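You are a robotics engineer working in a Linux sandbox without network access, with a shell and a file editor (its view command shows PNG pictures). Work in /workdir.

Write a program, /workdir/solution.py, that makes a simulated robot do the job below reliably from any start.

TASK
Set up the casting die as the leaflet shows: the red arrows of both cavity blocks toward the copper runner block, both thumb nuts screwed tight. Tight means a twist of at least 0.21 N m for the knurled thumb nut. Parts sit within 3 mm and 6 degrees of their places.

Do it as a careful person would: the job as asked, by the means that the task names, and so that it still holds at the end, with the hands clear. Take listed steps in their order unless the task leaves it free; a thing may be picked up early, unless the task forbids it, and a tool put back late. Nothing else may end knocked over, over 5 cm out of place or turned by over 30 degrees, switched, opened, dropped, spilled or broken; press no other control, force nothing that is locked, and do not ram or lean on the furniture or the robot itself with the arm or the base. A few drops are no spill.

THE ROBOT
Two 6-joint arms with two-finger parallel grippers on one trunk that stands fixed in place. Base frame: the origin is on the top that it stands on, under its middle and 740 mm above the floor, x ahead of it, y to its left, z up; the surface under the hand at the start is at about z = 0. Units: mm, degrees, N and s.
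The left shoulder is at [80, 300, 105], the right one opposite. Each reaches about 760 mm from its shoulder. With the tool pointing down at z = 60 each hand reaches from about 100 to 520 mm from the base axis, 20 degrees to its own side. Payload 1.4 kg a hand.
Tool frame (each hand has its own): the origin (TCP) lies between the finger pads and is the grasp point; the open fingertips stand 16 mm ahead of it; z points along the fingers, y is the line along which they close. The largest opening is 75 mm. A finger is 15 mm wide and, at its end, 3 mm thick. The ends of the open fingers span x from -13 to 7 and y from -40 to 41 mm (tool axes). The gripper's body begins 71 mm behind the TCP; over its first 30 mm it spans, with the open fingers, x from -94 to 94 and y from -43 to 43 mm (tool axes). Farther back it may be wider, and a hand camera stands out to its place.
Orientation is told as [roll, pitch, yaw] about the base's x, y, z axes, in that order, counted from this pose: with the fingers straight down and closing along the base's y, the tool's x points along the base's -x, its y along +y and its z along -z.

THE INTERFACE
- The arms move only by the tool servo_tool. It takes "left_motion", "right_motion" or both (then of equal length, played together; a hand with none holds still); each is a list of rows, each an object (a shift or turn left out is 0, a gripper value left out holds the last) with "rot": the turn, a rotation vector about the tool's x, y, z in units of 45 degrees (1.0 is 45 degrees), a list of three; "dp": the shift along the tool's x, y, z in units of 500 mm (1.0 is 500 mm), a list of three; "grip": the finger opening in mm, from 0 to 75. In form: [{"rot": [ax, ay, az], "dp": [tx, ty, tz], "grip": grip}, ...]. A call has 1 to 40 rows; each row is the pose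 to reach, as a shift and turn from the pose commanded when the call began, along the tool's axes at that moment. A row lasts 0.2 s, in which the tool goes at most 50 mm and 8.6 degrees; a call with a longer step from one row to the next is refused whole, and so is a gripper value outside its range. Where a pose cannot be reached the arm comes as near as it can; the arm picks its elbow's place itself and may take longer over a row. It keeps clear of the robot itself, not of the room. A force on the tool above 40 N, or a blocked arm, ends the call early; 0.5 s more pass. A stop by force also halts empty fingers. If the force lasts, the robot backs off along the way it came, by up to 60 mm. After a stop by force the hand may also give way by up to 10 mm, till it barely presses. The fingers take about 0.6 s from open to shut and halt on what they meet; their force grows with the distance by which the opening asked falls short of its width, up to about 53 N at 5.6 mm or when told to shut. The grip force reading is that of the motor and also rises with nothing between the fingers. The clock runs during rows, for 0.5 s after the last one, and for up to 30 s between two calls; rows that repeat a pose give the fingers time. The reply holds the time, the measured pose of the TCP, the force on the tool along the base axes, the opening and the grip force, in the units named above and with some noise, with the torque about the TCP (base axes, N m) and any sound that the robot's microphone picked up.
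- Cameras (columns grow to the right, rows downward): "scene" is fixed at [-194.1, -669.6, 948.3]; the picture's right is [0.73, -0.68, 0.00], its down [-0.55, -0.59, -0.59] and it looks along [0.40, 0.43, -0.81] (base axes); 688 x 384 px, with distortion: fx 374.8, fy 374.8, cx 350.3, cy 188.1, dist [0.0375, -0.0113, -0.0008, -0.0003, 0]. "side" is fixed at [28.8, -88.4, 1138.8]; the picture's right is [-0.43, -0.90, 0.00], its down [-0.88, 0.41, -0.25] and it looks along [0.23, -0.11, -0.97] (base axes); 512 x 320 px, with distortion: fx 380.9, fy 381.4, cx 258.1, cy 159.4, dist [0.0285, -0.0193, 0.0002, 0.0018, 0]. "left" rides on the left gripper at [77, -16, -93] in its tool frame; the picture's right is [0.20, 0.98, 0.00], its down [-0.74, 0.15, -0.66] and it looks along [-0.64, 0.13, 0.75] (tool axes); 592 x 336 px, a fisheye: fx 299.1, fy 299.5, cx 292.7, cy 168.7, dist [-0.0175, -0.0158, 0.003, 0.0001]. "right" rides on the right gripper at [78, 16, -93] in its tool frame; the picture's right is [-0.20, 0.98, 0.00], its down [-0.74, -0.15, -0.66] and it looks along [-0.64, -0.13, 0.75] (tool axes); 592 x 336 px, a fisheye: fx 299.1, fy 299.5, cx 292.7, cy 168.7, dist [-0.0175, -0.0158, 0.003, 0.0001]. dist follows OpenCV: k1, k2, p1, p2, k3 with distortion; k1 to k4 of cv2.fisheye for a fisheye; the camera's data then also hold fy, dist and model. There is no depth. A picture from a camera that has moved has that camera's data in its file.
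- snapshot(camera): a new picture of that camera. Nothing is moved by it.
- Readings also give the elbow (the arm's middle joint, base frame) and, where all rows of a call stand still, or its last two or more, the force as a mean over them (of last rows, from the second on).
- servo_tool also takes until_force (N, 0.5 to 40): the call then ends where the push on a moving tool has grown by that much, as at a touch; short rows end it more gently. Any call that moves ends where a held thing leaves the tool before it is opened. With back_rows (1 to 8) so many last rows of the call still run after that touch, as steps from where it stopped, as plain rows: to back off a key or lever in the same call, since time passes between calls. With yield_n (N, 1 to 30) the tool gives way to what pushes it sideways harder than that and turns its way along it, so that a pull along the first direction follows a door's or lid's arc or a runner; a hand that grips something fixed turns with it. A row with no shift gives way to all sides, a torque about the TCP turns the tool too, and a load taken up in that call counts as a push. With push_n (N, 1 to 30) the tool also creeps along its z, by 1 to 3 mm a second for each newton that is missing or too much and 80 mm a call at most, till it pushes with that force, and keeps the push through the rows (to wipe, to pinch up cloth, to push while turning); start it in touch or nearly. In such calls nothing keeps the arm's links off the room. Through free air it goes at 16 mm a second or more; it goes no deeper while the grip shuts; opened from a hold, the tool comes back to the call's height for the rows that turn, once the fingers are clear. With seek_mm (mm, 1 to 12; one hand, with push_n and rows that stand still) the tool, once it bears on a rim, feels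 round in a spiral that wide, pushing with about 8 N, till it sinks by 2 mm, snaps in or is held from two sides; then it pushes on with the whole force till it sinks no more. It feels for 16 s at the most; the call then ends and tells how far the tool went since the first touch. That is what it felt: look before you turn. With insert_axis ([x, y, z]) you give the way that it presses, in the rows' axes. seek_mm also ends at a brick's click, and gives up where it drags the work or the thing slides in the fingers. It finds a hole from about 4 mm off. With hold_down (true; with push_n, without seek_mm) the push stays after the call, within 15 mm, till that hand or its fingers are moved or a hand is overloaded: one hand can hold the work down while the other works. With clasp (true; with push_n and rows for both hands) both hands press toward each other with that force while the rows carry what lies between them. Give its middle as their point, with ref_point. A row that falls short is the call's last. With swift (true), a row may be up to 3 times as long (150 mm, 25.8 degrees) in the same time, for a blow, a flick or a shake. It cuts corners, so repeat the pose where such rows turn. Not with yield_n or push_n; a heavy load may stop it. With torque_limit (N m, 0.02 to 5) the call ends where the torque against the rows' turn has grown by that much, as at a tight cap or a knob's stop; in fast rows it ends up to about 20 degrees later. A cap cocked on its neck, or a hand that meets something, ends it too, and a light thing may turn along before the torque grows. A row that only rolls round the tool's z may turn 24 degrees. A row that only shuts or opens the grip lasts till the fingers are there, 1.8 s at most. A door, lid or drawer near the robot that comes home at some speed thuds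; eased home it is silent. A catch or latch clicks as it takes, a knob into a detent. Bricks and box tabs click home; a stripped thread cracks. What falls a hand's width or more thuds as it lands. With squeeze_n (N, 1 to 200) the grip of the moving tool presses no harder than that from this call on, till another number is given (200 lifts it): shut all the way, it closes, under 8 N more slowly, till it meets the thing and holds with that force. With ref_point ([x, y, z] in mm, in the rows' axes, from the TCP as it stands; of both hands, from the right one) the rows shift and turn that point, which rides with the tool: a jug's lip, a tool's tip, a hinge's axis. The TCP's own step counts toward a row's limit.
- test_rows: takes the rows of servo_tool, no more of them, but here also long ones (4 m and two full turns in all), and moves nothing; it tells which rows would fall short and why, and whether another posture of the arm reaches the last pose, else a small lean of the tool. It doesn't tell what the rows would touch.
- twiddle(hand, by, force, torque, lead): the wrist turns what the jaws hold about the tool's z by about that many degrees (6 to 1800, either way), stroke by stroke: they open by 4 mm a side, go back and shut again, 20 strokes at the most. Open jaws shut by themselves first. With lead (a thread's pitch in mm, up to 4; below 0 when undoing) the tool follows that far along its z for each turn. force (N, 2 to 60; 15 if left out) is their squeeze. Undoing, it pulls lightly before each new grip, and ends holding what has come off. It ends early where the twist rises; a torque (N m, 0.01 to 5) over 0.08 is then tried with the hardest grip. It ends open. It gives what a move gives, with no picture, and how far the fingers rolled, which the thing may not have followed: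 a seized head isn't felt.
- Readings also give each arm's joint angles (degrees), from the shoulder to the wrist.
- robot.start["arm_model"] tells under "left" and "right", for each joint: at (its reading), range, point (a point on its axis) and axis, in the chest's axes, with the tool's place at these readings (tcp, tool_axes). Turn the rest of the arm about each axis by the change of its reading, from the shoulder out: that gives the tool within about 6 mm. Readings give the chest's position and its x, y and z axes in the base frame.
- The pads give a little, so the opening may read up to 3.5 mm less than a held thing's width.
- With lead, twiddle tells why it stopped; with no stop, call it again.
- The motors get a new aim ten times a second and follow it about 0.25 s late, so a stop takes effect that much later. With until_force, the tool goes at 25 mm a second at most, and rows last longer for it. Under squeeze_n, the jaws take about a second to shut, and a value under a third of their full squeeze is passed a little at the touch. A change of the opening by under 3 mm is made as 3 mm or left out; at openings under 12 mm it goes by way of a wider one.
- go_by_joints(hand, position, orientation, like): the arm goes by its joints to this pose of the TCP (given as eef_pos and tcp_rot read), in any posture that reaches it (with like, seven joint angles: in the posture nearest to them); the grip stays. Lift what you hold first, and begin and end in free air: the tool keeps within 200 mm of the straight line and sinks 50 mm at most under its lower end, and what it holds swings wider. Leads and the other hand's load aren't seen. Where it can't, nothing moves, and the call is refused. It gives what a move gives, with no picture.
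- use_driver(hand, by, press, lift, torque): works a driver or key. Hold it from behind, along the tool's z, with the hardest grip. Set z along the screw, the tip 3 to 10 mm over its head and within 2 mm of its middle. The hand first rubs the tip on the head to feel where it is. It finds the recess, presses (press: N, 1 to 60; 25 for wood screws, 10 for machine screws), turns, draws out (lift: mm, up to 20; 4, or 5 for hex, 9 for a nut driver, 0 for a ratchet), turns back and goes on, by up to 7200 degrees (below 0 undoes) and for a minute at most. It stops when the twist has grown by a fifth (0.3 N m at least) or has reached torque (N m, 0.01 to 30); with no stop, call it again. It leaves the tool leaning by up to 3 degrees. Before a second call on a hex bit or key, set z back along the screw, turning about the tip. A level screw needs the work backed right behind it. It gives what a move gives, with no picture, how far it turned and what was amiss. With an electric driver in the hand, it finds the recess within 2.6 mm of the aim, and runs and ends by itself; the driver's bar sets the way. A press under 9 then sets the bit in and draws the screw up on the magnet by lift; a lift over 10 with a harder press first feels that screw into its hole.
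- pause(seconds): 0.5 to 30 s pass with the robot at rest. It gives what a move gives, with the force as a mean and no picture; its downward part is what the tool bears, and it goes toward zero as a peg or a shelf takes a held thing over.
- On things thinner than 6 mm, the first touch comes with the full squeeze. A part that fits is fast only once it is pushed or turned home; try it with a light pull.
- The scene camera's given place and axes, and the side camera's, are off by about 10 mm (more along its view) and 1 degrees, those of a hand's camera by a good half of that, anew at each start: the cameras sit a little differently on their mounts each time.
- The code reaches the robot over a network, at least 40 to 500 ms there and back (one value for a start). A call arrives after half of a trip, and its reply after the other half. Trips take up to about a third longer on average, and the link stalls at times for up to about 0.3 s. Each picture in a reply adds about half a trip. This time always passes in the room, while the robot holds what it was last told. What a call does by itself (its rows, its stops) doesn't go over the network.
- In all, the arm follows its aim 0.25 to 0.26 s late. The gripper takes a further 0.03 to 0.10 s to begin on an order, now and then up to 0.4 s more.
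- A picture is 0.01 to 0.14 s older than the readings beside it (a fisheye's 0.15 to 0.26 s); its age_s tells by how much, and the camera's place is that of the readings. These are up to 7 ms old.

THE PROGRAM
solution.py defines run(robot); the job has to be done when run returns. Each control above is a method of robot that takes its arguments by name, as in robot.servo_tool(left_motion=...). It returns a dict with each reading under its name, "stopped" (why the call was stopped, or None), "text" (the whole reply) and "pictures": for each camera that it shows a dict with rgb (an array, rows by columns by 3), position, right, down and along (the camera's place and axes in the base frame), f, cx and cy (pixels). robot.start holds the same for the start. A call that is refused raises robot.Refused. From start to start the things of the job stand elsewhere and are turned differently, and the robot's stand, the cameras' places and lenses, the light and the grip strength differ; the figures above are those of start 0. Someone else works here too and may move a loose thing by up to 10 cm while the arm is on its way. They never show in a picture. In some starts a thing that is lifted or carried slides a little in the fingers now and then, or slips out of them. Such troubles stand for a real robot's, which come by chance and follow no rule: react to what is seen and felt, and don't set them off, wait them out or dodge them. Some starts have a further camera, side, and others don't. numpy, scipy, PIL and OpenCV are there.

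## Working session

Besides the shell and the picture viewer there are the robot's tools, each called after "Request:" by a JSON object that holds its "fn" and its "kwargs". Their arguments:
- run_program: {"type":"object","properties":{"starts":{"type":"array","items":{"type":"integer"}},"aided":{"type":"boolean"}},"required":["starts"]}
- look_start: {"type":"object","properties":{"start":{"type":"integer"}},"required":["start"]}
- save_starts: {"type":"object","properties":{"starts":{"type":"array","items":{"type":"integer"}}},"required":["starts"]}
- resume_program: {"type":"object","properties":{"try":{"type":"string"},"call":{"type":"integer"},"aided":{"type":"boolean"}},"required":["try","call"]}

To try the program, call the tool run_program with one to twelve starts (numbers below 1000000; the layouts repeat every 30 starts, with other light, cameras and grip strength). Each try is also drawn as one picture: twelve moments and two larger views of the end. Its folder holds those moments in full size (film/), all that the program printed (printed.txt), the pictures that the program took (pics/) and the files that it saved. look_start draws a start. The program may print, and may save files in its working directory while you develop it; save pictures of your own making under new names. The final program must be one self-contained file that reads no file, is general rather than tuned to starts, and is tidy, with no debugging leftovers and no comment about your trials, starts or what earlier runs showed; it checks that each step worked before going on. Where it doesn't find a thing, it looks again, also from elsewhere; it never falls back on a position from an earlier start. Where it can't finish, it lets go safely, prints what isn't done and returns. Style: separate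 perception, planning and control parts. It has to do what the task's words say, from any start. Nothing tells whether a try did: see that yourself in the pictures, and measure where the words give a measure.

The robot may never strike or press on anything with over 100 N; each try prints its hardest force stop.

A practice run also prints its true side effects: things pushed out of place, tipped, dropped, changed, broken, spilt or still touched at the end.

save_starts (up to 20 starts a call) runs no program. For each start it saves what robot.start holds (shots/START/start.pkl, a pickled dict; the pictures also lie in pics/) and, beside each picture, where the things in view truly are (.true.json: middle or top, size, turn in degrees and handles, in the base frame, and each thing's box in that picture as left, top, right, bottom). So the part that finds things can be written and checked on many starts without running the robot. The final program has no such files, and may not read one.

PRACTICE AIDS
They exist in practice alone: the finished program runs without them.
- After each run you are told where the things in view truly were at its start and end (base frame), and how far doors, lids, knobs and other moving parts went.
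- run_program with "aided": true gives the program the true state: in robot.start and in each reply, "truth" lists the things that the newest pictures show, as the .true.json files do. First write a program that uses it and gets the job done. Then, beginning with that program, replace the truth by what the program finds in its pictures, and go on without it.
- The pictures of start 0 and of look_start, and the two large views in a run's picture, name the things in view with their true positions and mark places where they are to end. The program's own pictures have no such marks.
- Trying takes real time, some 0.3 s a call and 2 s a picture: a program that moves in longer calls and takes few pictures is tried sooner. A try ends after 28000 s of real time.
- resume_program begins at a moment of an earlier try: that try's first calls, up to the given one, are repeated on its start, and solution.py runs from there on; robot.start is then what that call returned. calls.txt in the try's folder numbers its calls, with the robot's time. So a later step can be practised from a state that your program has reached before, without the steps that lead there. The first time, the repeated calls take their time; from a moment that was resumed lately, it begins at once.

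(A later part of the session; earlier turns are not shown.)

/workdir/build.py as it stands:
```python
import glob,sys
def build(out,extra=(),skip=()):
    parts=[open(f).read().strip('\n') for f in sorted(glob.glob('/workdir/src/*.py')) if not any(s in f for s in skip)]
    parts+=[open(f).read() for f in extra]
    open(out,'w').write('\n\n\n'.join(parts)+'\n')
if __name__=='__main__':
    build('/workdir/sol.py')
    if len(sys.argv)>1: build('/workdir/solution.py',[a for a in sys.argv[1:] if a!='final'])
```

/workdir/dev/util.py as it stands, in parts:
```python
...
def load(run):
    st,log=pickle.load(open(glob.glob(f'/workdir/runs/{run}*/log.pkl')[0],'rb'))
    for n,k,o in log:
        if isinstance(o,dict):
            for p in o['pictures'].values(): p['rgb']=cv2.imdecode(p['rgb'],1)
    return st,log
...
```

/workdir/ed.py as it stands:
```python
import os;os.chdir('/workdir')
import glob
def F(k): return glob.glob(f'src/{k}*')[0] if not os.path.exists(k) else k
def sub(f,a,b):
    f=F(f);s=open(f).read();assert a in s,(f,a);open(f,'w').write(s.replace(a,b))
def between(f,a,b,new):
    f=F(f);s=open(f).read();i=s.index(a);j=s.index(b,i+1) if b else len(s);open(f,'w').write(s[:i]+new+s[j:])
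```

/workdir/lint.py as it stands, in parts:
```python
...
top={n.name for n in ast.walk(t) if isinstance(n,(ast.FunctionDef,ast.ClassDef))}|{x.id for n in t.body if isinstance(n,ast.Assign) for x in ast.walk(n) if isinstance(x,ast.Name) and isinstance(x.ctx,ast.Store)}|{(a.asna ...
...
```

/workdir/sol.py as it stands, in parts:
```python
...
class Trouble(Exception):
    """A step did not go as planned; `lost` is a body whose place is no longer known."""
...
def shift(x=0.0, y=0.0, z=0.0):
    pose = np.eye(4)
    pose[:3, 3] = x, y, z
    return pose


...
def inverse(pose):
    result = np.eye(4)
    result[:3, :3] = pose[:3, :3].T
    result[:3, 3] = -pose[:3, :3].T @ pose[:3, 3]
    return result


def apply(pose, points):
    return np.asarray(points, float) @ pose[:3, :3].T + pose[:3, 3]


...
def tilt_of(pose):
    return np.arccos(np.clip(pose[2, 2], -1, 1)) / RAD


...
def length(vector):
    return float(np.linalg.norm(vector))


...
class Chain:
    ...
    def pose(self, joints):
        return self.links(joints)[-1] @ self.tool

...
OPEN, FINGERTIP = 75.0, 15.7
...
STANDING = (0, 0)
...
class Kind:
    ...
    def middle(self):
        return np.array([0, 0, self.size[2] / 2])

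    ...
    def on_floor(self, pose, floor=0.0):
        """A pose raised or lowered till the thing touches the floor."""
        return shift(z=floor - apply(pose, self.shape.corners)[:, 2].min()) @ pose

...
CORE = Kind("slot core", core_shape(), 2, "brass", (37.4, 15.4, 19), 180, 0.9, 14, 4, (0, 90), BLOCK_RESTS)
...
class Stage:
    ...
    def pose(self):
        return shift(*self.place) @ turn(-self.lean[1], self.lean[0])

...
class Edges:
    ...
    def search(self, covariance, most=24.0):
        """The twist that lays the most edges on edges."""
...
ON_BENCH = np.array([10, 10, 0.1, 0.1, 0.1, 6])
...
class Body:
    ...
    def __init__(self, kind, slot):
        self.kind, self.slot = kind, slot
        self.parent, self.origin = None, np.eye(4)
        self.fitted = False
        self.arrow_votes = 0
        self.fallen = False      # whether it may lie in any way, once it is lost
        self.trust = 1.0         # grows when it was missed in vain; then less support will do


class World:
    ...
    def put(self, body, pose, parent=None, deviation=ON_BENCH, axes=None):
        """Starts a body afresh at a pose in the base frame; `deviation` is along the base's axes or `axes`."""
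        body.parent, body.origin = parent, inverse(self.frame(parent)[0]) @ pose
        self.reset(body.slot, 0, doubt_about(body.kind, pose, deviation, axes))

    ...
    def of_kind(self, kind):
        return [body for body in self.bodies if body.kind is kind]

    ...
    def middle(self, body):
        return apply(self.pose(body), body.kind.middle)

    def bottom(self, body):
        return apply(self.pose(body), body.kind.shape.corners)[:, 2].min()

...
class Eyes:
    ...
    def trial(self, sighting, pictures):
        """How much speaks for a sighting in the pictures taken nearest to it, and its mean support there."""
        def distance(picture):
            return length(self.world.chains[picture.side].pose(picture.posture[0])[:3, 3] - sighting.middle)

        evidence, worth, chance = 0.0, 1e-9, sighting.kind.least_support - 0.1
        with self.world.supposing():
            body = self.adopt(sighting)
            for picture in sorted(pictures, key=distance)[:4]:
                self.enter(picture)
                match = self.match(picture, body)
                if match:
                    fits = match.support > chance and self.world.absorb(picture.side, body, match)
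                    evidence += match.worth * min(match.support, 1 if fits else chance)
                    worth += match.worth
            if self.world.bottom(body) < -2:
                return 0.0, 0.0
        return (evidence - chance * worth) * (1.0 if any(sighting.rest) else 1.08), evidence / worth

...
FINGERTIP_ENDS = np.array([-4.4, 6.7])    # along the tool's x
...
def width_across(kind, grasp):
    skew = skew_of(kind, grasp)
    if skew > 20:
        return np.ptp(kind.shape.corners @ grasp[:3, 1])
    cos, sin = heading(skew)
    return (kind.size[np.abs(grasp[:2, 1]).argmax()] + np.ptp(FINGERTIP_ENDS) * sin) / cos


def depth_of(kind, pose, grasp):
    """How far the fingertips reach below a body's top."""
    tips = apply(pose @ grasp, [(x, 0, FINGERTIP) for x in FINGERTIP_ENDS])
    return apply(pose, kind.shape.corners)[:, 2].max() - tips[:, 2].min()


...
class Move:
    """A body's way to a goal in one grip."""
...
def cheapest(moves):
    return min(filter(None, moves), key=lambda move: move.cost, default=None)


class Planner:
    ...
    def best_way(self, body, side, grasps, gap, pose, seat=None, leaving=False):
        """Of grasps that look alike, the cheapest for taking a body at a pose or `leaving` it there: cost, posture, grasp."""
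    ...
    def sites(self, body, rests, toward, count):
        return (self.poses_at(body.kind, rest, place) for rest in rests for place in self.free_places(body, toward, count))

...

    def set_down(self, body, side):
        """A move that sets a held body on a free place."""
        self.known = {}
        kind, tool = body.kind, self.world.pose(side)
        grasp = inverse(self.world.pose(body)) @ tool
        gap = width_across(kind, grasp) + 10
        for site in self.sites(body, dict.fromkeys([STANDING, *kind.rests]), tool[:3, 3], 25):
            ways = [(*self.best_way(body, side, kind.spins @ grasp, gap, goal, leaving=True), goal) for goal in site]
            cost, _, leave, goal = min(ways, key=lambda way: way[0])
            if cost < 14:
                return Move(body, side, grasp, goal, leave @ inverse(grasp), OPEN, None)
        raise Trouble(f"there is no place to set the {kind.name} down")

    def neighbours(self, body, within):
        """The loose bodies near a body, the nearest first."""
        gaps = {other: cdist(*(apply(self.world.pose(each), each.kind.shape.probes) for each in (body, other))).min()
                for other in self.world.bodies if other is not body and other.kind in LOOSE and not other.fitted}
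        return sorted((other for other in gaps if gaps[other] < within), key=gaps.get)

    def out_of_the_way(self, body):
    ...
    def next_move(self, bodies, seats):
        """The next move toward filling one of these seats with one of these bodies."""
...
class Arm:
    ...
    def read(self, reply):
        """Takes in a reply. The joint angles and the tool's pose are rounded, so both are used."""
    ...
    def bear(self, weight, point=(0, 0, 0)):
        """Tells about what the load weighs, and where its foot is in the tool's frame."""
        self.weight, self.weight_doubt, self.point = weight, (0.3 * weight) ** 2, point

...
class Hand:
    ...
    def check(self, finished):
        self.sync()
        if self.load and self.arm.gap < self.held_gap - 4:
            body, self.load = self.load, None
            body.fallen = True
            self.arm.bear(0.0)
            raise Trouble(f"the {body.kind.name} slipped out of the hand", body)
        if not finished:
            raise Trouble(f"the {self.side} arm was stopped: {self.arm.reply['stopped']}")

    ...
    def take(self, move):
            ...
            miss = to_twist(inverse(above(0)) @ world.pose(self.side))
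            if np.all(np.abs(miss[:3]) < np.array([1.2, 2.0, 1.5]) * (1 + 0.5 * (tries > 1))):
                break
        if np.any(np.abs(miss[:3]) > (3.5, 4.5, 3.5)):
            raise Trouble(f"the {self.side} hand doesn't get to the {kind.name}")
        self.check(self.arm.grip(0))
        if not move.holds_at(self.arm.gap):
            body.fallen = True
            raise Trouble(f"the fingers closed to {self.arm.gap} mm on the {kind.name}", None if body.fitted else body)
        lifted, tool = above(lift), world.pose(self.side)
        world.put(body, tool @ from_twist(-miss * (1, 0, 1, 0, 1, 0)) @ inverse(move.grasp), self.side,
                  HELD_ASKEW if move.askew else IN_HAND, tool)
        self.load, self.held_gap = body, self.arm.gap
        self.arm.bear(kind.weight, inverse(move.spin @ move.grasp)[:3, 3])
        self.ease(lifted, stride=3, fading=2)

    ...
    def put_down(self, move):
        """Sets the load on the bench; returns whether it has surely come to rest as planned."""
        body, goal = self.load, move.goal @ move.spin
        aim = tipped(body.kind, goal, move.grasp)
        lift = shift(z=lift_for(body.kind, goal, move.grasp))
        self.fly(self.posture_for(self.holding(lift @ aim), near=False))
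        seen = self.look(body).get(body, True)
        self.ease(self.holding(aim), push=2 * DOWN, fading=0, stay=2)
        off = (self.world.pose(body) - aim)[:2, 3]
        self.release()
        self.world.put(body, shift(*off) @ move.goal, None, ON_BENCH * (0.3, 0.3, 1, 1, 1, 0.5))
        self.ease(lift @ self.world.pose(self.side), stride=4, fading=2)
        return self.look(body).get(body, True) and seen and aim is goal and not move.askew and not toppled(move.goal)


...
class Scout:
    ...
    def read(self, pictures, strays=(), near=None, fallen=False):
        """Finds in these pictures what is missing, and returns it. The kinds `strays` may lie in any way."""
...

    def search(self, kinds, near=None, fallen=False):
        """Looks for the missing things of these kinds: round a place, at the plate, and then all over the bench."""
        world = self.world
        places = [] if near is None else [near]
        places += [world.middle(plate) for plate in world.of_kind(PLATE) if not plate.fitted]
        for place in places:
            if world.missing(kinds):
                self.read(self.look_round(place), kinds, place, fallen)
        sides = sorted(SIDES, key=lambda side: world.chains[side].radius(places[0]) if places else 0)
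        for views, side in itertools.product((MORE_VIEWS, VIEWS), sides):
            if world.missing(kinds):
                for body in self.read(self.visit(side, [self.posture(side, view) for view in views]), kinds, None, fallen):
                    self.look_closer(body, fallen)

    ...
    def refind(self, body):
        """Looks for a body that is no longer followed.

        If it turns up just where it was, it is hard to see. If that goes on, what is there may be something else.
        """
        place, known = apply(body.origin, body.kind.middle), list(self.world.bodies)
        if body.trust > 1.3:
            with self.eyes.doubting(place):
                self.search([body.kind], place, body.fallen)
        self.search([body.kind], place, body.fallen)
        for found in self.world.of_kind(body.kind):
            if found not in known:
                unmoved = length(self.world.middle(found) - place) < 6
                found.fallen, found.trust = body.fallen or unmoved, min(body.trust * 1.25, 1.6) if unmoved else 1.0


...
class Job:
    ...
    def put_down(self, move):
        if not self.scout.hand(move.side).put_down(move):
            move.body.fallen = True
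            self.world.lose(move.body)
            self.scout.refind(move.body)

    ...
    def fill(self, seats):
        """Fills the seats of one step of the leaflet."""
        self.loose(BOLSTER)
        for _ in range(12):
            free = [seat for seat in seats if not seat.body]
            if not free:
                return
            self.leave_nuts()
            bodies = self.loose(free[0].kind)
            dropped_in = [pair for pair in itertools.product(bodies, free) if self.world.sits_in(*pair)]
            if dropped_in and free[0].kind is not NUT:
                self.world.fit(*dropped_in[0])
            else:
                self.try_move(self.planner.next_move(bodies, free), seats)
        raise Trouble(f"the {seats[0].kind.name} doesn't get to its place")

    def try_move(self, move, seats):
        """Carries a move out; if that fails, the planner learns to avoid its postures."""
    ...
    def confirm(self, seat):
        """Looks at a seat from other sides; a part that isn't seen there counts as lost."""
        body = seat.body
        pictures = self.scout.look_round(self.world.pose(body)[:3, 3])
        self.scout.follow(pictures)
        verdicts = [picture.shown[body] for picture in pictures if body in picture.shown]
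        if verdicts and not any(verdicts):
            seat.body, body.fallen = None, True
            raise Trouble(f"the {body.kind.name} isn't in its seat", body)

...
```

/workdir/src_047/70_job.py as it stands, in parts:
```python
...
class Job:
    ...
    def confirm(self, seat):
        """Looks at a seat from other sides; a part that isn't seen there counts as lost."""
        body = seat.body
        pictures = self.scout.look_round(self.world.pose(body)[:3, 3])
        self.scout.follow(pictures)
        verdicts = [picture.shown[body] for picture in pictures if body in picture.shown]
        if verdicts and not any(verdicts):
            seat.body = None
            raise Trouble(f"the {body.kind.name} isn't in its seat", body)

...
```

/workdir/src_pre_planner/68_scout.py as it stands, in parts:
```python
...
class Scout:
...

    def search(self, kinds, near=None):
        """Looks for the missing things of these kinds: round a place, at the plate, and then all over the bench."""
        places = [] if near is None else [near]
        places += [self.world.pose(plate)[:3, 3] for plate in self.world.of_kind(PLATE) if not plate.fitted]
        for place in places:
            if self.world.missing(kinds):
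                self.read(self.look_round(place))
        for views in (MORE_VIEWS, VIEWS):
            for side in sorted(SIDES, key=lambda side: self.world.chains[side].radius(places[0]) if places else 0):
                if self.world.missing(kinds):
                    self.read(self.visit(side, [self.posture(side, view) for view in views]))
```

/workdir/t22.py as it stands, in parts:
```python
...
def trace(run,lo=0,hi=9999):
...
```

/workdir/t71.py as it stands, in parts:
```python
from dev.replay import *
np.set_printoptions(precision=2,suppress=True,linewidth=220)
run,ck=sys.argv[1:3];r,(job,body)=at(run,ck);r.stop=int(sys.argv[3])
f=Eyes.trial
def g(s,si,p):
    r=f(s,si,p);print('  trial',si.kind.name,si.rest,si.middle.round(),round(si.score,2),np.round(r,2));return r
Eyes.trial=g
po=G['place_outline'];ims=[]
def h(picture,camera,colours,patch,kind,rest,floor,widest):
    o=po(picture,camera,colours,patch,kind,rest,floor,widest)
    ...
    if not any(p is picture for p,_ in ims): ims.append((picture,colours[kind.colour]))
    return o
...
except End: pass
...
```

```bash
cd /workdir && export OMP_NUM_THREADS=1 && sed -n '/^1031 TAKE/,/^1161 TAKE/p' runs/047_start122/trace.txt | cut -c1-120 | tail -7; grep -A4 "^1161" runs/047_start122/trace.txt | cut -c1-120; timeout 250 python3 t71.py 047_start122 r1058 1078 2>&1 | grep -v outline | tail -14
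```

```text
  1039 look 1 / 1 0.68/1.00   gap 69.8 w 0.0
  1042 look 1 / 1 0.64/1.00   gap 69.8 w 0.0
  1050 look 2 / 3 0.64/0.81   gap 49.8 w 5.2
  1058 look 1 / 3 0.35/1.00 MISS  gap 59.8 w 0.0
  1058 PUT False [170.0 40.0 0.0] 0
  1077 READ 3 True [('cavity block', '[175.7 37.5 20.5]', 17)]
1161 TAKE cavity block right pitch 10 tilt 17  cost 10.4 5.7 seat [178.7 37.7 11.0]
1161 TAKE cavity block right pitch 10 tilt 17  cost 10.4 5.7 seat [178.7 37.7 11.0]
  1167 look 2 / 3 0.68/1.00   gap 69.8 w 0.0
  1170 look 2 / 3 0.67/1.00   gap 69.8 w 0.0
  1173 look 2 / 3 0.66/1.00   gap 69.8 w 0.0
  1176 look 2 / 3 0.74/1.00   gap 69.8 w 0.0
  trial cavity block (0, 90) [174.  44.  25.] 0.19 [-15.47   0.25]
  trial cavity block (180, 0) [184.  41.  10.] 0.68 [106.7    0.71]
  trial cavity block (0, 0) [181.  32.  10.] 0.55 [0. 0.]
  trial cavity block (0, 0) [175.  34.  10.] 0.51 [191.16   0.7 ]
  trial cavity block (180, 0) [177.  32.  10.] 0.64 [0. 0.]
  trial cavity block (0, 0) [184.  41.  10.] 0.47 [204.97   0.73]
  trial cavity block (90, 0) [171.  46.  35.] 0.42 [4.06 0.31]
  trial cavity block (-90, 0) [171.  46.  35.] 0.38 [-14.28   0.25]
  trial cavity block (180, 0) [168.  30.  10.] 0.33 [0. 0.]
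  trial cavity block (0, 90) [174.  44.  25.] 0.27 [0. 0.]
  trial cavity block (0, 90) [174.  44.  25.] 0.27 [-5.9   0.28]
  trial cavity block (0, -90) [174.  37.  25.] 0.25 [0. 0.]
  trial cavity block (90, 0) [182.  43.  35.] 0.3 [0. 0.]
[('cavity block', array([ 292.55, -203.27,   25.98])), ('cavity block', array([183.61,  41.39,  22.25]))]
```

View /workdir/v/f.png

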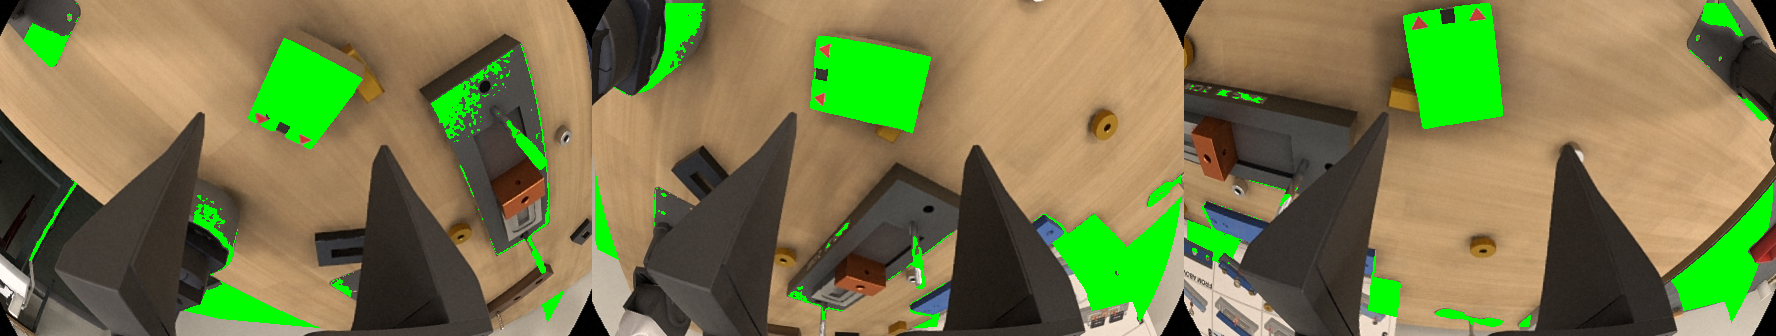

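```bash
cd /workdir && export OMP_NUM_THREADS=1 && grep -n "fallen" src/*.py | grep -v "38_eyes" | cut -c1-170 && cat > e6.py <<'E'
from ed import *
sub('38','self.world.bottom(body) < -2','self.world.bottom(body) < -3')
sub('34','''        self.fallen = False      # whether it may lie in any way, once it is lost
''','')
sub('62','''            body.fallen = True
            self.arm.bear(0.0)''','''            self.arm.bear(0.0)''')
sub('62','''            body.fallen = True
            raise Trouble(f"the fingers closed''','''            raise Trouble(f"the fingers closed''')
sub('70','''            move.body.fallen = True
''','')
sub('70','''            seat.body, body.fallen = None, True
''','''            seat.body = None
''')
sub('68','''    def search(self, kinds, near=None, fallen=False):
        """Looks for the missing things of these kinds: round a place, at the plate, and then all over the bench."""
        world = self.world
        places = [] if near is None else [near]
''','''    def search(self, kinds, near=None):
        """Looks for the missing things of these kinds: where one was lost, at the plate, and then all over the bench."""
        world, fallen = self.world, near is not None
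        places = [near] if fallen else []
''')
sub('68','''                self.search([body.kind], place, body.fallen)
        self.search([body.kind], place, body.fallen)
''','''                self.search([body.kind], place)
        self.search([body.kind], place)
''')
sub('68','''            if found not in known:
                unmoved = length(self.world.middle(found) - place) < 6
                found.fallen, found.trust = body.fallen or unmoved, min(body.trust * 1.25, 1.6) if unmoved else 1.0
''','''            if found not in known and length(self.world.middle(found) - place) < 6:
                found.trust = min(body.trust * 1.25, 1.6)
''')
sub('70','''                self.try_move(self.planner.next_move(bodies, free), seats)
''','''                on_the_die = [body for body in bodies if self.world.bottom(body) > 8]
                self.try_move(self.planner.next_move(on_the_die or bodies, free), seats)
''')
between('52','    def set_down(self, body, side):','    def neighbours(','''    def set_down(self, body, side):
        """A move that sets a held body on a free place, or just above it if it has slid far up between the fingers."""
        self.known = {}
        kind, tool = body.kind, self.world.pose(side)
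        grasp = inverse(self.world.pose(body)) @ tool
        gap, moves = width_across(kind, grasp) + 10, []
        for site in self.sites(body, dict.fromkeys([STANDING, *kind.rests]), tool[:3, 3], 25):
            for goal in site:
                goal = shift(z=np.clip(2.5 - fingertips(goal @ grasp)[:, 2].min(), 0, 8)) @ goal
                cost, _, leave = self.best_way(body, side, kind.spins @ grasp, gap, goal, leaving=True)
                if cost < np.inf:
                    moves.append(Move(body, side, grasp, goal, leave @ inverse(grasp), OPEN, None, cost))
            if moves and cheapest(moves).cost < 14:
                break
        if not moves:
            raise Trouble(f"there is no place to set the {kind.name} down")
        return cheapest(moves)

''')
sub('52','''def depth_of(kind, pose, grasp):
    """How far the fingertips reach below a body's top."""
    tips = apply(pose @ grasp, [(x, 0, FINGERTIP) for x in FINGERTIP_ENDS])
    return apply(pose, kind.shape.corners)[:, 2].max() - tips[:, 2].min()
''','''def fingertips(tool):
    return apply(tool, [(x, 0, FINGERTIP) for x in FINGERTIP_ENDS])


def depth_of(kind, pose, grasp):
    """How far the fingertips reach below a body's top."""
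    return apply(pose, kind.shape.corners)[:, 2].max() - fingertips(pose @ grasp)[:, 2].min()
''')
sub('62','''        self.world.put(body, shift(*off) @ move.goal, None, ON_BENCH * (0.3, 0.3, 1, 1, 1, 0.5))
''','''        self.world.put(body, body.kind.on_floor(shift(*off) @ move.goal), None, ON_BENCH * (0.3, 0.3, 1, 1, 1, 0.5))
''')
E
python3 e6.py && python3 build.py && python3 lint.py | grep -v "long\|foreign"; ls runs/048_start150 | grep "ck_12"; cat > t87.py <<'E'
from dev.replay import *
np.set_printoptions(precision=1,suppress=True,linewidth=220)
r,(job,t)=at('048_start150','t1446');W=job.world;P=job.planner;P.hampering=lambda *a:0
m=P.set_down(job.hands['right'].load,'right');print(m.goal[:3,3],m.cost,tilt_of(m.goal))
r,job=at('048_start150','1249');W=job.world;P=job.planner;P.hampering=lambda *a:0
b=[b for b in W.of_kind(CORE) if W.bottom(b)>8];m=P.next_move(b,W.free_seats);print(m.side,m.cost,m.seat and m.seat.x,m.goal[:3,3],180-tilt_of(W.pose(b[0])@m.grasp))
E
python3 t87.py
```

```text
src/34_world.py:47:        self.fallen = False      # whether it may lie in any way, once it is lost
src/62_hand.py:63:            body.fallen = True
src/62_hand.py:132:            body.fallen = True
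src/68_scout.py:98:    def read(self, pictures, strays=(), near=None, fallen=False):
src/68_scout.py:105:        for kind in world.missing(strays) if fallen else []:
src/68_scout.py:108:        for kind in world.missing(strays) if not fallen else []:
src/68_scout.py:136:    def search(self, kinds, near=None, fallen=False):
src/68_scout.py:143:                self.read(self.look_round(place), kinds, place, fallen)
src/68_scout.py:147:                for body in self.read(self.visit(side, [self.posture(side, view) for view in views]), kinds, None, fallen):
src/68_scout.py:148:                    self.look_closer(body, fallen)
src/68_scout.py:150:    def look_closer(self, body, fallen):
src/68_scout.py:156:            self.read(pictures, [body.kind], place, fallen)
src/68_scout.py:166:                self.search([body.kind], place, body.fallen)
src/68_scout.py:167:        self.search([body.kind], place, body.fallen)
src/68_scout.py:171:                found.fallen, found.trust = body.fallen or unmoved, min(body.trust * 1.25, 1.6) if unmoved else 1.0
src/70_job.py:68:            move.body.fallen = True
src/70_job.py:133:            seat.body, body.fallen = None, True
undefined set()
unused {'run'}
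attrs never read {'force'}
ck_1249.pkl
[ 170.  -100.     1.1] 4.024870304643126 0.0
right 17.630319576309148 -49.5 [ 276.6 -208.4   28.1] 15.692663318345325
```

```bash
cd /workdir && echo 154; grep -B9 -A3 "doesn't get to" runs/048_start154/trace.txt | cut -c1-130; echo 153; sed -n '/^2276 TROUBLE/,/doesn.t go in/p' runs/048_start153/trace.txt | grep -v "stage" | cut -c1-130 | head -30; grep -A12 "doesn't go in" runs/048_start153/trace.txt | grep "TAKE\|PUT\|attempt" | cut -c1-130; echo 155; sed -n '/^1898 TAKE/,/^1925 TROUBLE/p' runs/048_start155/trace.txt | cut -c1-130
```

```text
154
  507 look 6 / 6 0.74/0.66  [0.0 -0.2 -0.2 0.0 0.1 0.1] gap 59.8 w 0.0
553 TAKE cavity block right pitch 20 tilt 0  cost 13.3 6.6 seat [394.3 -682.4 0.0]
  555 look 1 / 1 0.72/0.97   gap 69.9 w 0.0
  557 look 1 / 1 0.71/1.00   gap 69.9 w 0.0
  559 look 1 / 1 0.62/1.00   gap 69.9 w 0.0
  561 look 1 / 1 0.68/1.00   gap 69.9 w 0.0
  563 look 1 / 1 0.68/1.00   gap 69.9 w 0.0
  565 look 1 / 1 0.60/0.96   gap 69.9 w 0.0
  567 look 1 / 1 0.67/1.00   gap 69.9 w 0.0
567 TROUBLE the right hand doesn't get to the cavity block
724 TAKE cavity block right pitch 30 tilt 0  cost 17.8 4.2 relay [394.9 -683.2 -0.0]
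  726 look 1 / 1 0.69/1.00   gap 69.9 w 0.0
  728 look 1 / 1 0.67/1.00   gap 69.9 w 0.0
153
2276 TROUBLE the thick washer slipped out of the hand
  2283 READ 3 True [('thick washer', '[301.7 -74.8 66.0]', 0)]
2327 TAKE thick washer right pitch 20 tilt 0  cost 10.3 5.5 seat [432.7 2.8 -0.0]
  2329 look 5 / 5 0.68/1.00   gap 39.5 w 0.0
  2331 look 5 / 5 0.59/1.00   gap 39.5 w 0.0
  2333 look 5 / 5 0.54/1.00   gap 39.5 w 0.0
  2335 look 6 / 6 0.59/1.00   gap 39.5 w 0.0
  2337 look 6 / 6 0.45/1.00   gap 39.5 w 0.0
  2339 look 6 / 6 0.51/1.00   gap 39.5 w 0.0
  2344 look 4 / 4 0.57/0.61 0.54/0.18  [-0.2 1.6 48.4 0.2 0.4 -0.6] gap 18.8 w 0.2
  2350 look 5 / 5 0.74/0.63 0.53/0.23  [-0.8 -0.2 38.4 0.0 -12.9 0.1] gap 18.8 w 0.2
  2353 look 5 / 5 0.72/0.63 0.53/0.22  [-1.5 0.1 38.1 0.1 -12.3 -0.0] gap 18.8 w 0.2
  2365 look 4 / 4 0.50/0.54 0.47/0.17  [1.0 0.1 4.2 -0.7 -0.7 -0.3] gap 18.8 w 0.2
  attempt False [-12.0 0.0]
  2371 look 5 / 5 0.66/0.63 0.57/0.29  [-0.9 1.1 39.2 -8.7 -8.7 0.1] gap 18.8 w 0.2
  2383 look 4 / 4 0.53/0.51 0.48/0.17  [1.1 0.1 4.1 -0.4 -0.7 -0.4] gap 18.8 w 0.2
  attempt False [-8.5 8.5]
  2389 look 4 / 4 0.47/0.61 0.49/0.31  [1.1 2.0 38.2 -11.6 -0.2 0.2] gap 18.8 w 0.2
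  2401 look 4 / 4 0.47/0.49 0.50/0.17  [-1.0 1.2 4.6 -0.1 -0.2 -0.6] gap 18.8 w 0.2
  attempt False [0.0 12.0]
  2407 look 4 / 4 0.49/0.61 0.46/0.18  [2.4 1.7 38.7 -8.3 8.4 0.2] gap 18.8 w 0.3
  2419 look 4 / 4 0.56/0.54 0.51/0.18  [2.9 -1.3 2.9 -0.8 -0.8 -0.3] gap 18.8 w 0.3
  attempt False [8.5 8.5]
  2425 look 5 / 5 0.67/0.61 0.53/0.23  [-2.2 -0.3 39.6 -0.1 -12.0 -0.0] gap 18.8 w 0.2
  2437 look 4 / 4 0.58/0.54 0.49/0.18  [1.0 -0.0 3.5 -0.5 -0.5 -0.3] gap 18.8 w 0.2
  attempt False [-12.0 0.0]
  2443 look 5 / 5 0.65/0.61 0.50/0.31  [-1.3 1.4 39.2 -8.5 -8.5 -0.0] gap 18.8 w 0.2
  2455 look 4 / 4 0.60/0.49 0.47/0.17  [-2.2 1.9 4.7 0.1 0.2 -0.6] gap 18.8 w 0.2
  attempt False [-8.5 8.5]
  2461 look 3 / 4 0.49/0.61 0.38/0.27  [1.1 1.8 39.7 -12.0 -0.3 0.2] gap 18.8 w 0.2
  2495 PUT True [290.0 -370.0 0.0] 0
2525 TAKE thick washer right pitch 0 tilt 0  cost 7.5 4.9 seat [292.2 -370.7 -0.0]
155
1898 TAKE thick washer right pitch 0 tilt 0  cost 8.9 5.0 seat [374.6 5.3 0.0]
  1900 look 2 / 3 0.49/1.00   gap 40.0 w 0.0
  1902 look 2 / 3 0.49/1.00   gap 40.0 w 0.0
  1904 look 2 / 3 0.46/1.00   gap 40.0 w 0.0
  1906 look 2 / 3 0.49/1.00   gap 40.0 w 0.0
  1910 look 4 / 4 0.61/0.57 0.55/0.16  [0.9 0.6 49.2 0.4 1.1 0.1] gap 18.2 w 0.2
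  1915 look 4 / 5 0.67/0.57 0.67/0.10  [1.4 -2.6 38.3 8.5 8.9 0.1] gap 18.2 w 0.2
    1917 stage [2.0 -2.5 29.2 8.6 8.7 0.0] [-0.9 -0.2 -1.0]
    1919 stage [-1.8 0.4 24.5 8.2 8.6 0.1] [-0.6 -1.4 -1.4]
    1922 stage [-1.7 0.6 19.9 -0.4 0.4 0.1] [-0.6 0.7 0.0]
    1923 stage [-1.3 0.0 0.3 0.2 0.7 0.1] [-0.5 0.0 4.9]
    1924 stage [-0.7 0.2 0.2 -0.1 0.1 0.0] [-1.3 -0.3 -0.2]
  1925 look 3 / 5 0.32/0.43 0.44/0.12 MISS [-0.3 -0.1 0.4 -0.2 0.1 0.0] gap 17.6 w 0.2
1925 TROUBLE the thick washer isn't seen in the hand
```

```bash
cd /workdir && python3 - <<'E'
import glob,re
for f in sorted(glob.glob('runs/04[2-8]*/trace.txt')):
    L=open(f).read().split('\n')
    for i,l in enumerate(L):
        if 'slipped out' in l and not any('DROP' in x for x in L[max(0,i-3):i]):
            j=max(k for k in range(i) if ' TAKE ' in L[k]);held=[x for x in L[j:i] if 'look' in x and re.search(r'\] gap',x)]
            looks=[int(x.split()[0]) for x in L[j:i] if ' look ' in x]
            rd=next((x for x in L[i:] if 'READ' in x),'')
            m=re.search(r"\('.*",rd)
            print(f[5:-10],' '.join(L[j].split()[2:4]),L[j].split('[')[-1][:16],'| looks with load',len(held),'calls after last look',int(l.split()[0])-looks[-1],'|',m and m[0][-34:])
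E
```

```text
042_start76 clamp plate 430.4 -236.4 -0. | looks with load 0 calls after last look 2 | None
042_start80 slot core 50.3 488.0 0.1] | looks with load 0 calls after last look 3 | None
043_start74 thumb nut 347.6 44.0 -0.0] | looks with load 0 calls after last look 3 | mb nut', '[368.6 42.1 7.0]', 180)]
043_start83 cavity block 114.8 -61.3 -0.0 | looks with load 0 calls after last look 7 |  block', '[115.8 -44.1 10.0]', 0)]
043_start83 cavity block 115.8 -44.1 -0.0 | looks with load 0 calls after last look 7 | y block', '[114.5 -44.0 9.9]', 0)]
045_start112 slot core 534.7 -165.9 0.1 | looks with load 0 calls after last look 2 | t core', '[535.5 -164.9 9.5]', 0)]
045_start113 slot core 362.9 -238.4 0.1 | looks with load 0 calls after last look 2 | t core', '[352.2 -249.2 9.5]', 0)]
047_start121 slot core 460.9 -181.8 0.2 | looks with load 0 calls after last look 2 | t core', '[461.6 -181.8 9.5]', 0)]
047_start121 sprue bush 373.5 -142.2 -0. | looks with load 0 calls after last look 3 | bush', '[359.1 -183.1 13.7]', 90)]
047_start131 cover block 287.8 310.9 0.1] | looks with load 3 calls after last look 1 | None
047_start141 sprue bush 472.3 -458.1 -0. | looks with load 0 calls after last look 3 | bush', '[471.4 -347.5 12.1]', 60)]
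048_start155 cavity block 173.3 70.2 0.0] | looks with load 0 calls after last look 9 |  block', '[190.6 -58.3 10.0]', 0)]
048_start167 cavity block 138.7 30.5 0.0] | looks with load 0 calls after last look 9 | y block', '[149.5 37.9 10.0]', 0)]
```

```bash
cd /workdir && cat > t90.py <<'E'
import sys,pickle,glob,numpy as np
for a in sys.argv[1:]:
    run,lo,hi,side=a.split(':');d=glob.glob(f'runs/{run}*')[0];st,log=pickle.load(open(d+'/log.pkl','rb'));print('==',run)
    for i in range(int(lo),int(hi)+1):
        n,k,o=log[i-1]
        if n in('test_rows','snapshot'): continue
        print(i,n,len(k.get(side+'_motion',[])),o[side+'_eef_pos'],o[side+'_tcp_rot'],o[side+'_contact_force'],o[side+'_finger_gap'],o[side+'_finger_force'],(o['stopped'] or '')[:50])
E
python3 t90.py 048_start167:420:432:right 048_start155:572:583:right; grep "TAKE cav\|slipped" runs/043_start83/trace.txt runs/048_start167/trace.txt | cut -c1-140
```

```text
== 048_start167
422 servo_tool 27 [139.8, 38.2, 29.5] [1.4, 9.7, -14.0] [-0.2, -0.5, -0.1] 69.7 0.0 
424 servo_tool 2 [139.5, 38.2, 29.5] [1.4, 9.7, -13.9] [-0.6, -1.1, -0.5] 49.6 50.5 
426 servo_tool 17 [140.6, 39.1, 56.7] [1.1, 9.8, -14.1] [1.0, 1.6, -5.9] 49.6 51.3 
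432 servo_tool 30 [155.6, 26.0, 106.6] [8.6, 5.9, 0.0] [-0.1, 0.5, -1.9] 0.0 39.3 stopped in row 4 (right hand): the held thing left
== 048_start155
573 servo_tool 27 [175.9, 79.4, 32.6] [2.5, -1.7, -13.1] [-0.3, -0.8, -0.5] 69.8 0.1 
575 servo_tool 2 [176.4, 79.4, 32.6] [2.5, -1.8, -13.2] [-0.6, -0.4, 0.5] 49.8 49.8 
577 servo_tool 17 [178.1, 81.4, 57.1] [2.2, -1.8, -13.3] [1.3, 1.5, -4.9] 49.8 50.5 
583 servo_tool 33 [248.2, -93.7, 162.3] [-0.1, -12.2, 43.1] [0.7, 1.1, 0.4] 0.0 38.4 stopped in row 17 (right hand): the held thing lef
runs/043_start83/trace.txt:318 TAKE cavity block left pitch 0 tilt 0  cost 9.2 5.1 seat [198.4 205.7 -0.1]
runs/043_start83/trace.txt:388 TAKE cavity block right pitch 10 tilt 0  cost 9.6 6.1 seat [114.8 -61.3 -0.0]
runs/043_start83/trace.txt:407 TROUBLE the cavity block slipped out of the hand
runs/043_start83/trace.txt:490 TAKE cavity block left pitch 0 tilt 0  cost 8.1 5.7 seat [115.8 -44.1 -0.0]
runs/043_start83/trace.txt:517 TROUBLE the cavity block slipped out of the hand
runs/043_start83/trace.txt:540 TAKE cavity block left pitch 0 tilt 0  cost 8.1 5.7 seat [114.5 -44.0 -0.1]
runs/048_start167/trace.txt:411 TAKE cavity block right pitch 10 tilt 0  cost 8.7 5.6 seat [138.7 30.5 0.0]
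runs/048_start167/trace.txt:432 TROUBLE the cavity block slipped out of the hand
runs/048_start167/trace.txt:524 TAKE cavity block right pitch 0 tilt 0  cost 8.5 5.1 seat [149.5 37.9 -0.0]
runs/048_start167/trace.txt:553 TROUBLE the cavity block slipped out of the hand
runs/048_start167/trace.txt:590 TAKE cavity block right pitch 0 tilt 5  cost 9.4 5.1 seat [280.6 -108.6 18.7]
runs/048_start167/trace.txt:658 TAKE cavity block right pitch 20 tilt 0  cost 9.5 5.4 seat [81.1 -137.9 -0.0]
runs/048_start167/trace.txt:1903 TROUBLE the pouring cone slipped out of the hand
runs/048_start167/trace.txt:2037 TROUBLE the thick washer slipped out of the hand
```

```bash
cd /workdir && awk 'length>120 {print FILENAME":"FNR": "$0}' src/*.py | sed 's/src\///; s/_[a-z]*.py//' 
```

```text
22:247:     shape.solid([(*(30 * heading(angle) + (x, 0)), z) for angle in range(0, 360, 45) for x, z in ((0, 115), (-120, 600))])
24:76: WASHER = Kind("thick washer", turned_shape([(9.9, 0, 11.7, 9.9)], 4.5, 4.5), 2, "pale", (19.8, 19.8, 11.7), 0, 0.2, 7.5, 4,
26:76:         pair(CAVITY, 49.5, 16, [(14, 0, 56), (-4, 0, 44), (-4, 0, 17)], against_copper + upright(1) + home(), EITHER_SIDE),
26:79:         pair(COVER, 49.5, 36, [(9, 0, 34), (0, 0, 22)], [Stage((-0.5, 0, 9), (-3.5, 0), (0, 0, -2), 4)] + home(), EITHER_SIDE[:1]),
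26:84:         [Seat(BUSH, 0, 48, [(0, 0, 45), (0, 0, 21)], entry(12, (8, 0), (0.7, 0), 1.0) + upright(5) + centred(), ANY_WAY)],
26:85:         [Seat(CONE, 0, 65, [(0, 0, 38), (0, 0, 17)], entry(7, (6, 0), (0.7, 0), 1.0) + upright(1) + centred(), ANY_WAY)],
26:87:         pair(NUT, STUD_X, 72, [(0, 0, 38), (0, 0, 27)], entry(18, (-10, 0), (1.0, 0), 2.0) + upright(12) + upright(6.5), ANY_WAY),
32:45:         slopes = np.stack([picture.project(apply(view, points + step)) - self.pixels for step in np.eye(3) * 0.1], 2) * 10
32:97:         return narrow_down([partial(merit, tolerance) for tolerance in np.geomspace(max(reach / 5, 1.0), 0.7, 5)], covariance)
34:157:         return None if seed is None else chain.solve(target, seed, lambda joints: self.true_forward(side, joints), margin)
36:22:         return self.rest == other.rest and length(self.middle - other.middle) < 5 and self.pose[:3, 2] @ other.pose[:3, 2] > 0.9
36:78:     inside = picture.sample(np.select([filled, colours["wood"], picture.blind], [1, -1, 0], -0.2).astype(np.float32), pixels)
36:79:     outside = picture.sample(np.select([filled, colours["wood"], picture.blind], [-1, 1, 0], 0.5).astype(np.float32), pixels)
36:87:         core = cv2.fillConvexPoly(np.zeros((2 * reach + 1,) * 2, np.float32), (outline * 16 + 0.5).astype(np.int32), 1, shift=4)
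38:12:                          if other.kind is sighting.kind and other.rest == sighting.rest and other.picture is not sighting.picture
38:68:             if other is not body and length(centre - share * middle) < (length(kind.size) + length(other.kind.size)) / 2:
38:114:         """The pixels of the small bodies. A thing may lie on the die, so of its parts only those of these colours count."""
38:130:             for patch, rest in itertools.product(patches(colours[kind.colour]), kind.rests[:None if fallen else kind.usual]):
38:153:                     sightings.append(Sighting(kind, STANDING, pose, match.support * match.seen, picture, match, ON_BENCH))
38:234:             matches.append((match_shape(picture, body.kind.shape, view, world.expect(side, body)[1], blockers, within=4),
38:259:         for sight, credit in ((fallen, 1.0), (partial(fallen, widest=60), 1.0), (partial(fallen, deviation=ASLANT), 0.8),
38:263:                 if (len(rivals) < 12 and sighting.score > 0.12 and not any(sighting.resembles(rival) for rival, _ in rivals)
38:268:                 if evidence > 12 and support > kind.least_support + (0.01 if backing > kind.least_support + 0.02 else 0.08):
39:19:         covered = cv2.dilate((picture.blind | eyes.covered(picture, eyes.world.bodies)).astype(np.uint8), np.ones((3, 3))) > 0
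50:17:     return min(other.nearest(apply(relative, shape.probes), ROOMY), shape.nearest(apply(inverse(relative), other.probes), ROOMY))
50:48:         flanks = (spine[2:, None] + LINK_RADIUS * np.array([[1, 0, 0], [0, 1, 0], [0, -1, 0], [0, 0, -1]])).reshape(-1, 3)
52:62:     askew = [(0, 0), (0, 12), (0, -12)] + [(twist, lean) for twist in (15, -15) for lean in (0, 12, -12) if not kind.round]
52:209:         """Of grasps that look alike, the cheapest for taking a body at a pose or `leaving` it there: cost, posture, grasp."""
52:244:                         best = Move(body, side, take, goal, leave @ inverse(take), opening, seat, cost + taking + strain,
52:277:         return (self.poses_at(body.kind, rest, place) for rest in rests for place in self.free_places(body, toward, count))
52:357:                 or self.via(body, pinches(kind, pose), self.sites(body, kind.rests, self.beside(body), 8), self.turning_cost))
52:388:         direct = {(body, seat): self.to_seat(body, self.world.pose(body), seat) for body, seat in itertools.product(bodies, seats)}
52:397:             (self.toward(*pair, direct[pair]) for pair in sorted(direct, key=lambda pair: (pair not in pairs, cost(pair)))),
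60:91:         """To be called in free air. That the robot has cut a command short may show only in where the arm comes to rest."""
60:123:         costs = (cost for other, width, cost in self.tested if np.abs(other - joints).max() < 1.5 and abs(width - gap) < 4)
60:127:         """What the guard costs at a posture with the fingers as they are: nothing, some if it cuts the tremor, or inf."""
60:166:         """The commands for going briskly by these postures; each joint is led by as much as its friction holds it back."""
60:186:         sizes = np.concatenate([np.full(len(path) + stay, shake), np.linspace(shake, 0.6, fading), [0] * (1 + 2 * (0 < fading < 8))])
60:188:         tremors = (np.outer(np.minimum(sizes, most) * (-1) ** np.arange(len(sizes)), DITHER) for most in (shake, 1.3, 0.8, 0))
62:45:             joints = self.world.solve(self.side, tool @ turn(*lean * heading(angle)), self.arm.goal if near else None, margin=1.0)
62:78:         """The corners of a free way to a posture, or None. The robot's guard goes by the opening that a move begins with."""
62:84:             arm.goal, joints, max(arm.gap, opening or 0), self.carried, lambda corners: not arm.test(arm.path_by(corners))[0])
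68:46:         """Looks over the whole bench. Close looks at the die then tell each arm's errors, so that small things can be placed."""
68:86:             self.parked[side] = max((self.posture(side, view) for view in PARKINGS), key=lambda joints: space.room(joints, OPEN)[0])
68:131:             options = (chain.solve(chain.polar(chain.bearing(point), max(chain.radius(point) - back, 190), height, roll * share, pitch))
68:132:                        for back, height, share, pitch in itertools.product((0, 70, 150), (115, 150), (1, 0.4), (0, -20)))
68:133:             postures.append(next((joints for joints in options if joints is not None and min(space.room(joints, OPEN)) > 15), None))
68:137:         """Looks for the missing things of these kinds: where one was lost, at the plate, and then all over the bench."""
68:147:                 for body in self.read(self.visit(side, [self.posture(side, view) for view in views]), kinds, None, fallen):
```

```bash
cd /workdir && cat src/00_head.py; cat ed.py
```

```text
"""Sets up the casting die as the leaflet shows, with two soft-jointed arms and their hand cameras.

The file has these parts:
  geometry    poses and twists
  models      the shapes of the parts and of the hand, the arm's kinematics
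  perception  finding things in pictures; one filter that holds their places and the arms' errors
  planning    grasps, free paths and places to put a part down
  control     moving the arms in spite of their friction, gripping, fitting and screwing
  job         the leaflet's steps, each one checked

Units are mm, degrees and N. Poses are 4 x 4 matrices; a twist is a shift and a rotation vector.
"""
import contextlib
import itertools
import re
from dataclasses import dataclass, replace
from functools import cached_property, lru_cache, partial

import cv2
import numpy as np
from scipy.spatial import ConvexHull
from scipy.spatial.distance import cdist
from scipy.spatial.transform import Rotation


class Trouble(Exception):
    """A step did not go as planned; `lost` is a body whose place is no longer known."""
    gravity = 1.0

    def __init__(self, message, lost=None):
        super().__init__(message)
        self.lost = lost


class Barred(Trouble):
    """There is no room for a move, or the robot's guard against meeting itself doesn't allow it."""
    gravity = 0.25


class Baffled(Trouble):
    """There is no plan, unless a fresh look shows that things lie otherwise."""
    gravity = 2.0


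class Stuck(Trouble):
    """A trouble that another try would not mend."""
import os;os.chdir('/workdir')
import glob
def F(k): return glob.glob(f'src/{k}*')[0] if not os.path.exists(k) else k
def sub(f,a,b):
    f=F(f);s=open(f).read();assert a in s,(f,a);open(f,'w').write(s.replace(a,b))
def between(f,a,b,new):
    f=F(f);s=open(f).read();i=s.index(a);j=s.index(b,i+1) if b else len(s);open(f,'w').write(s[:i]+new+s[j:])
```

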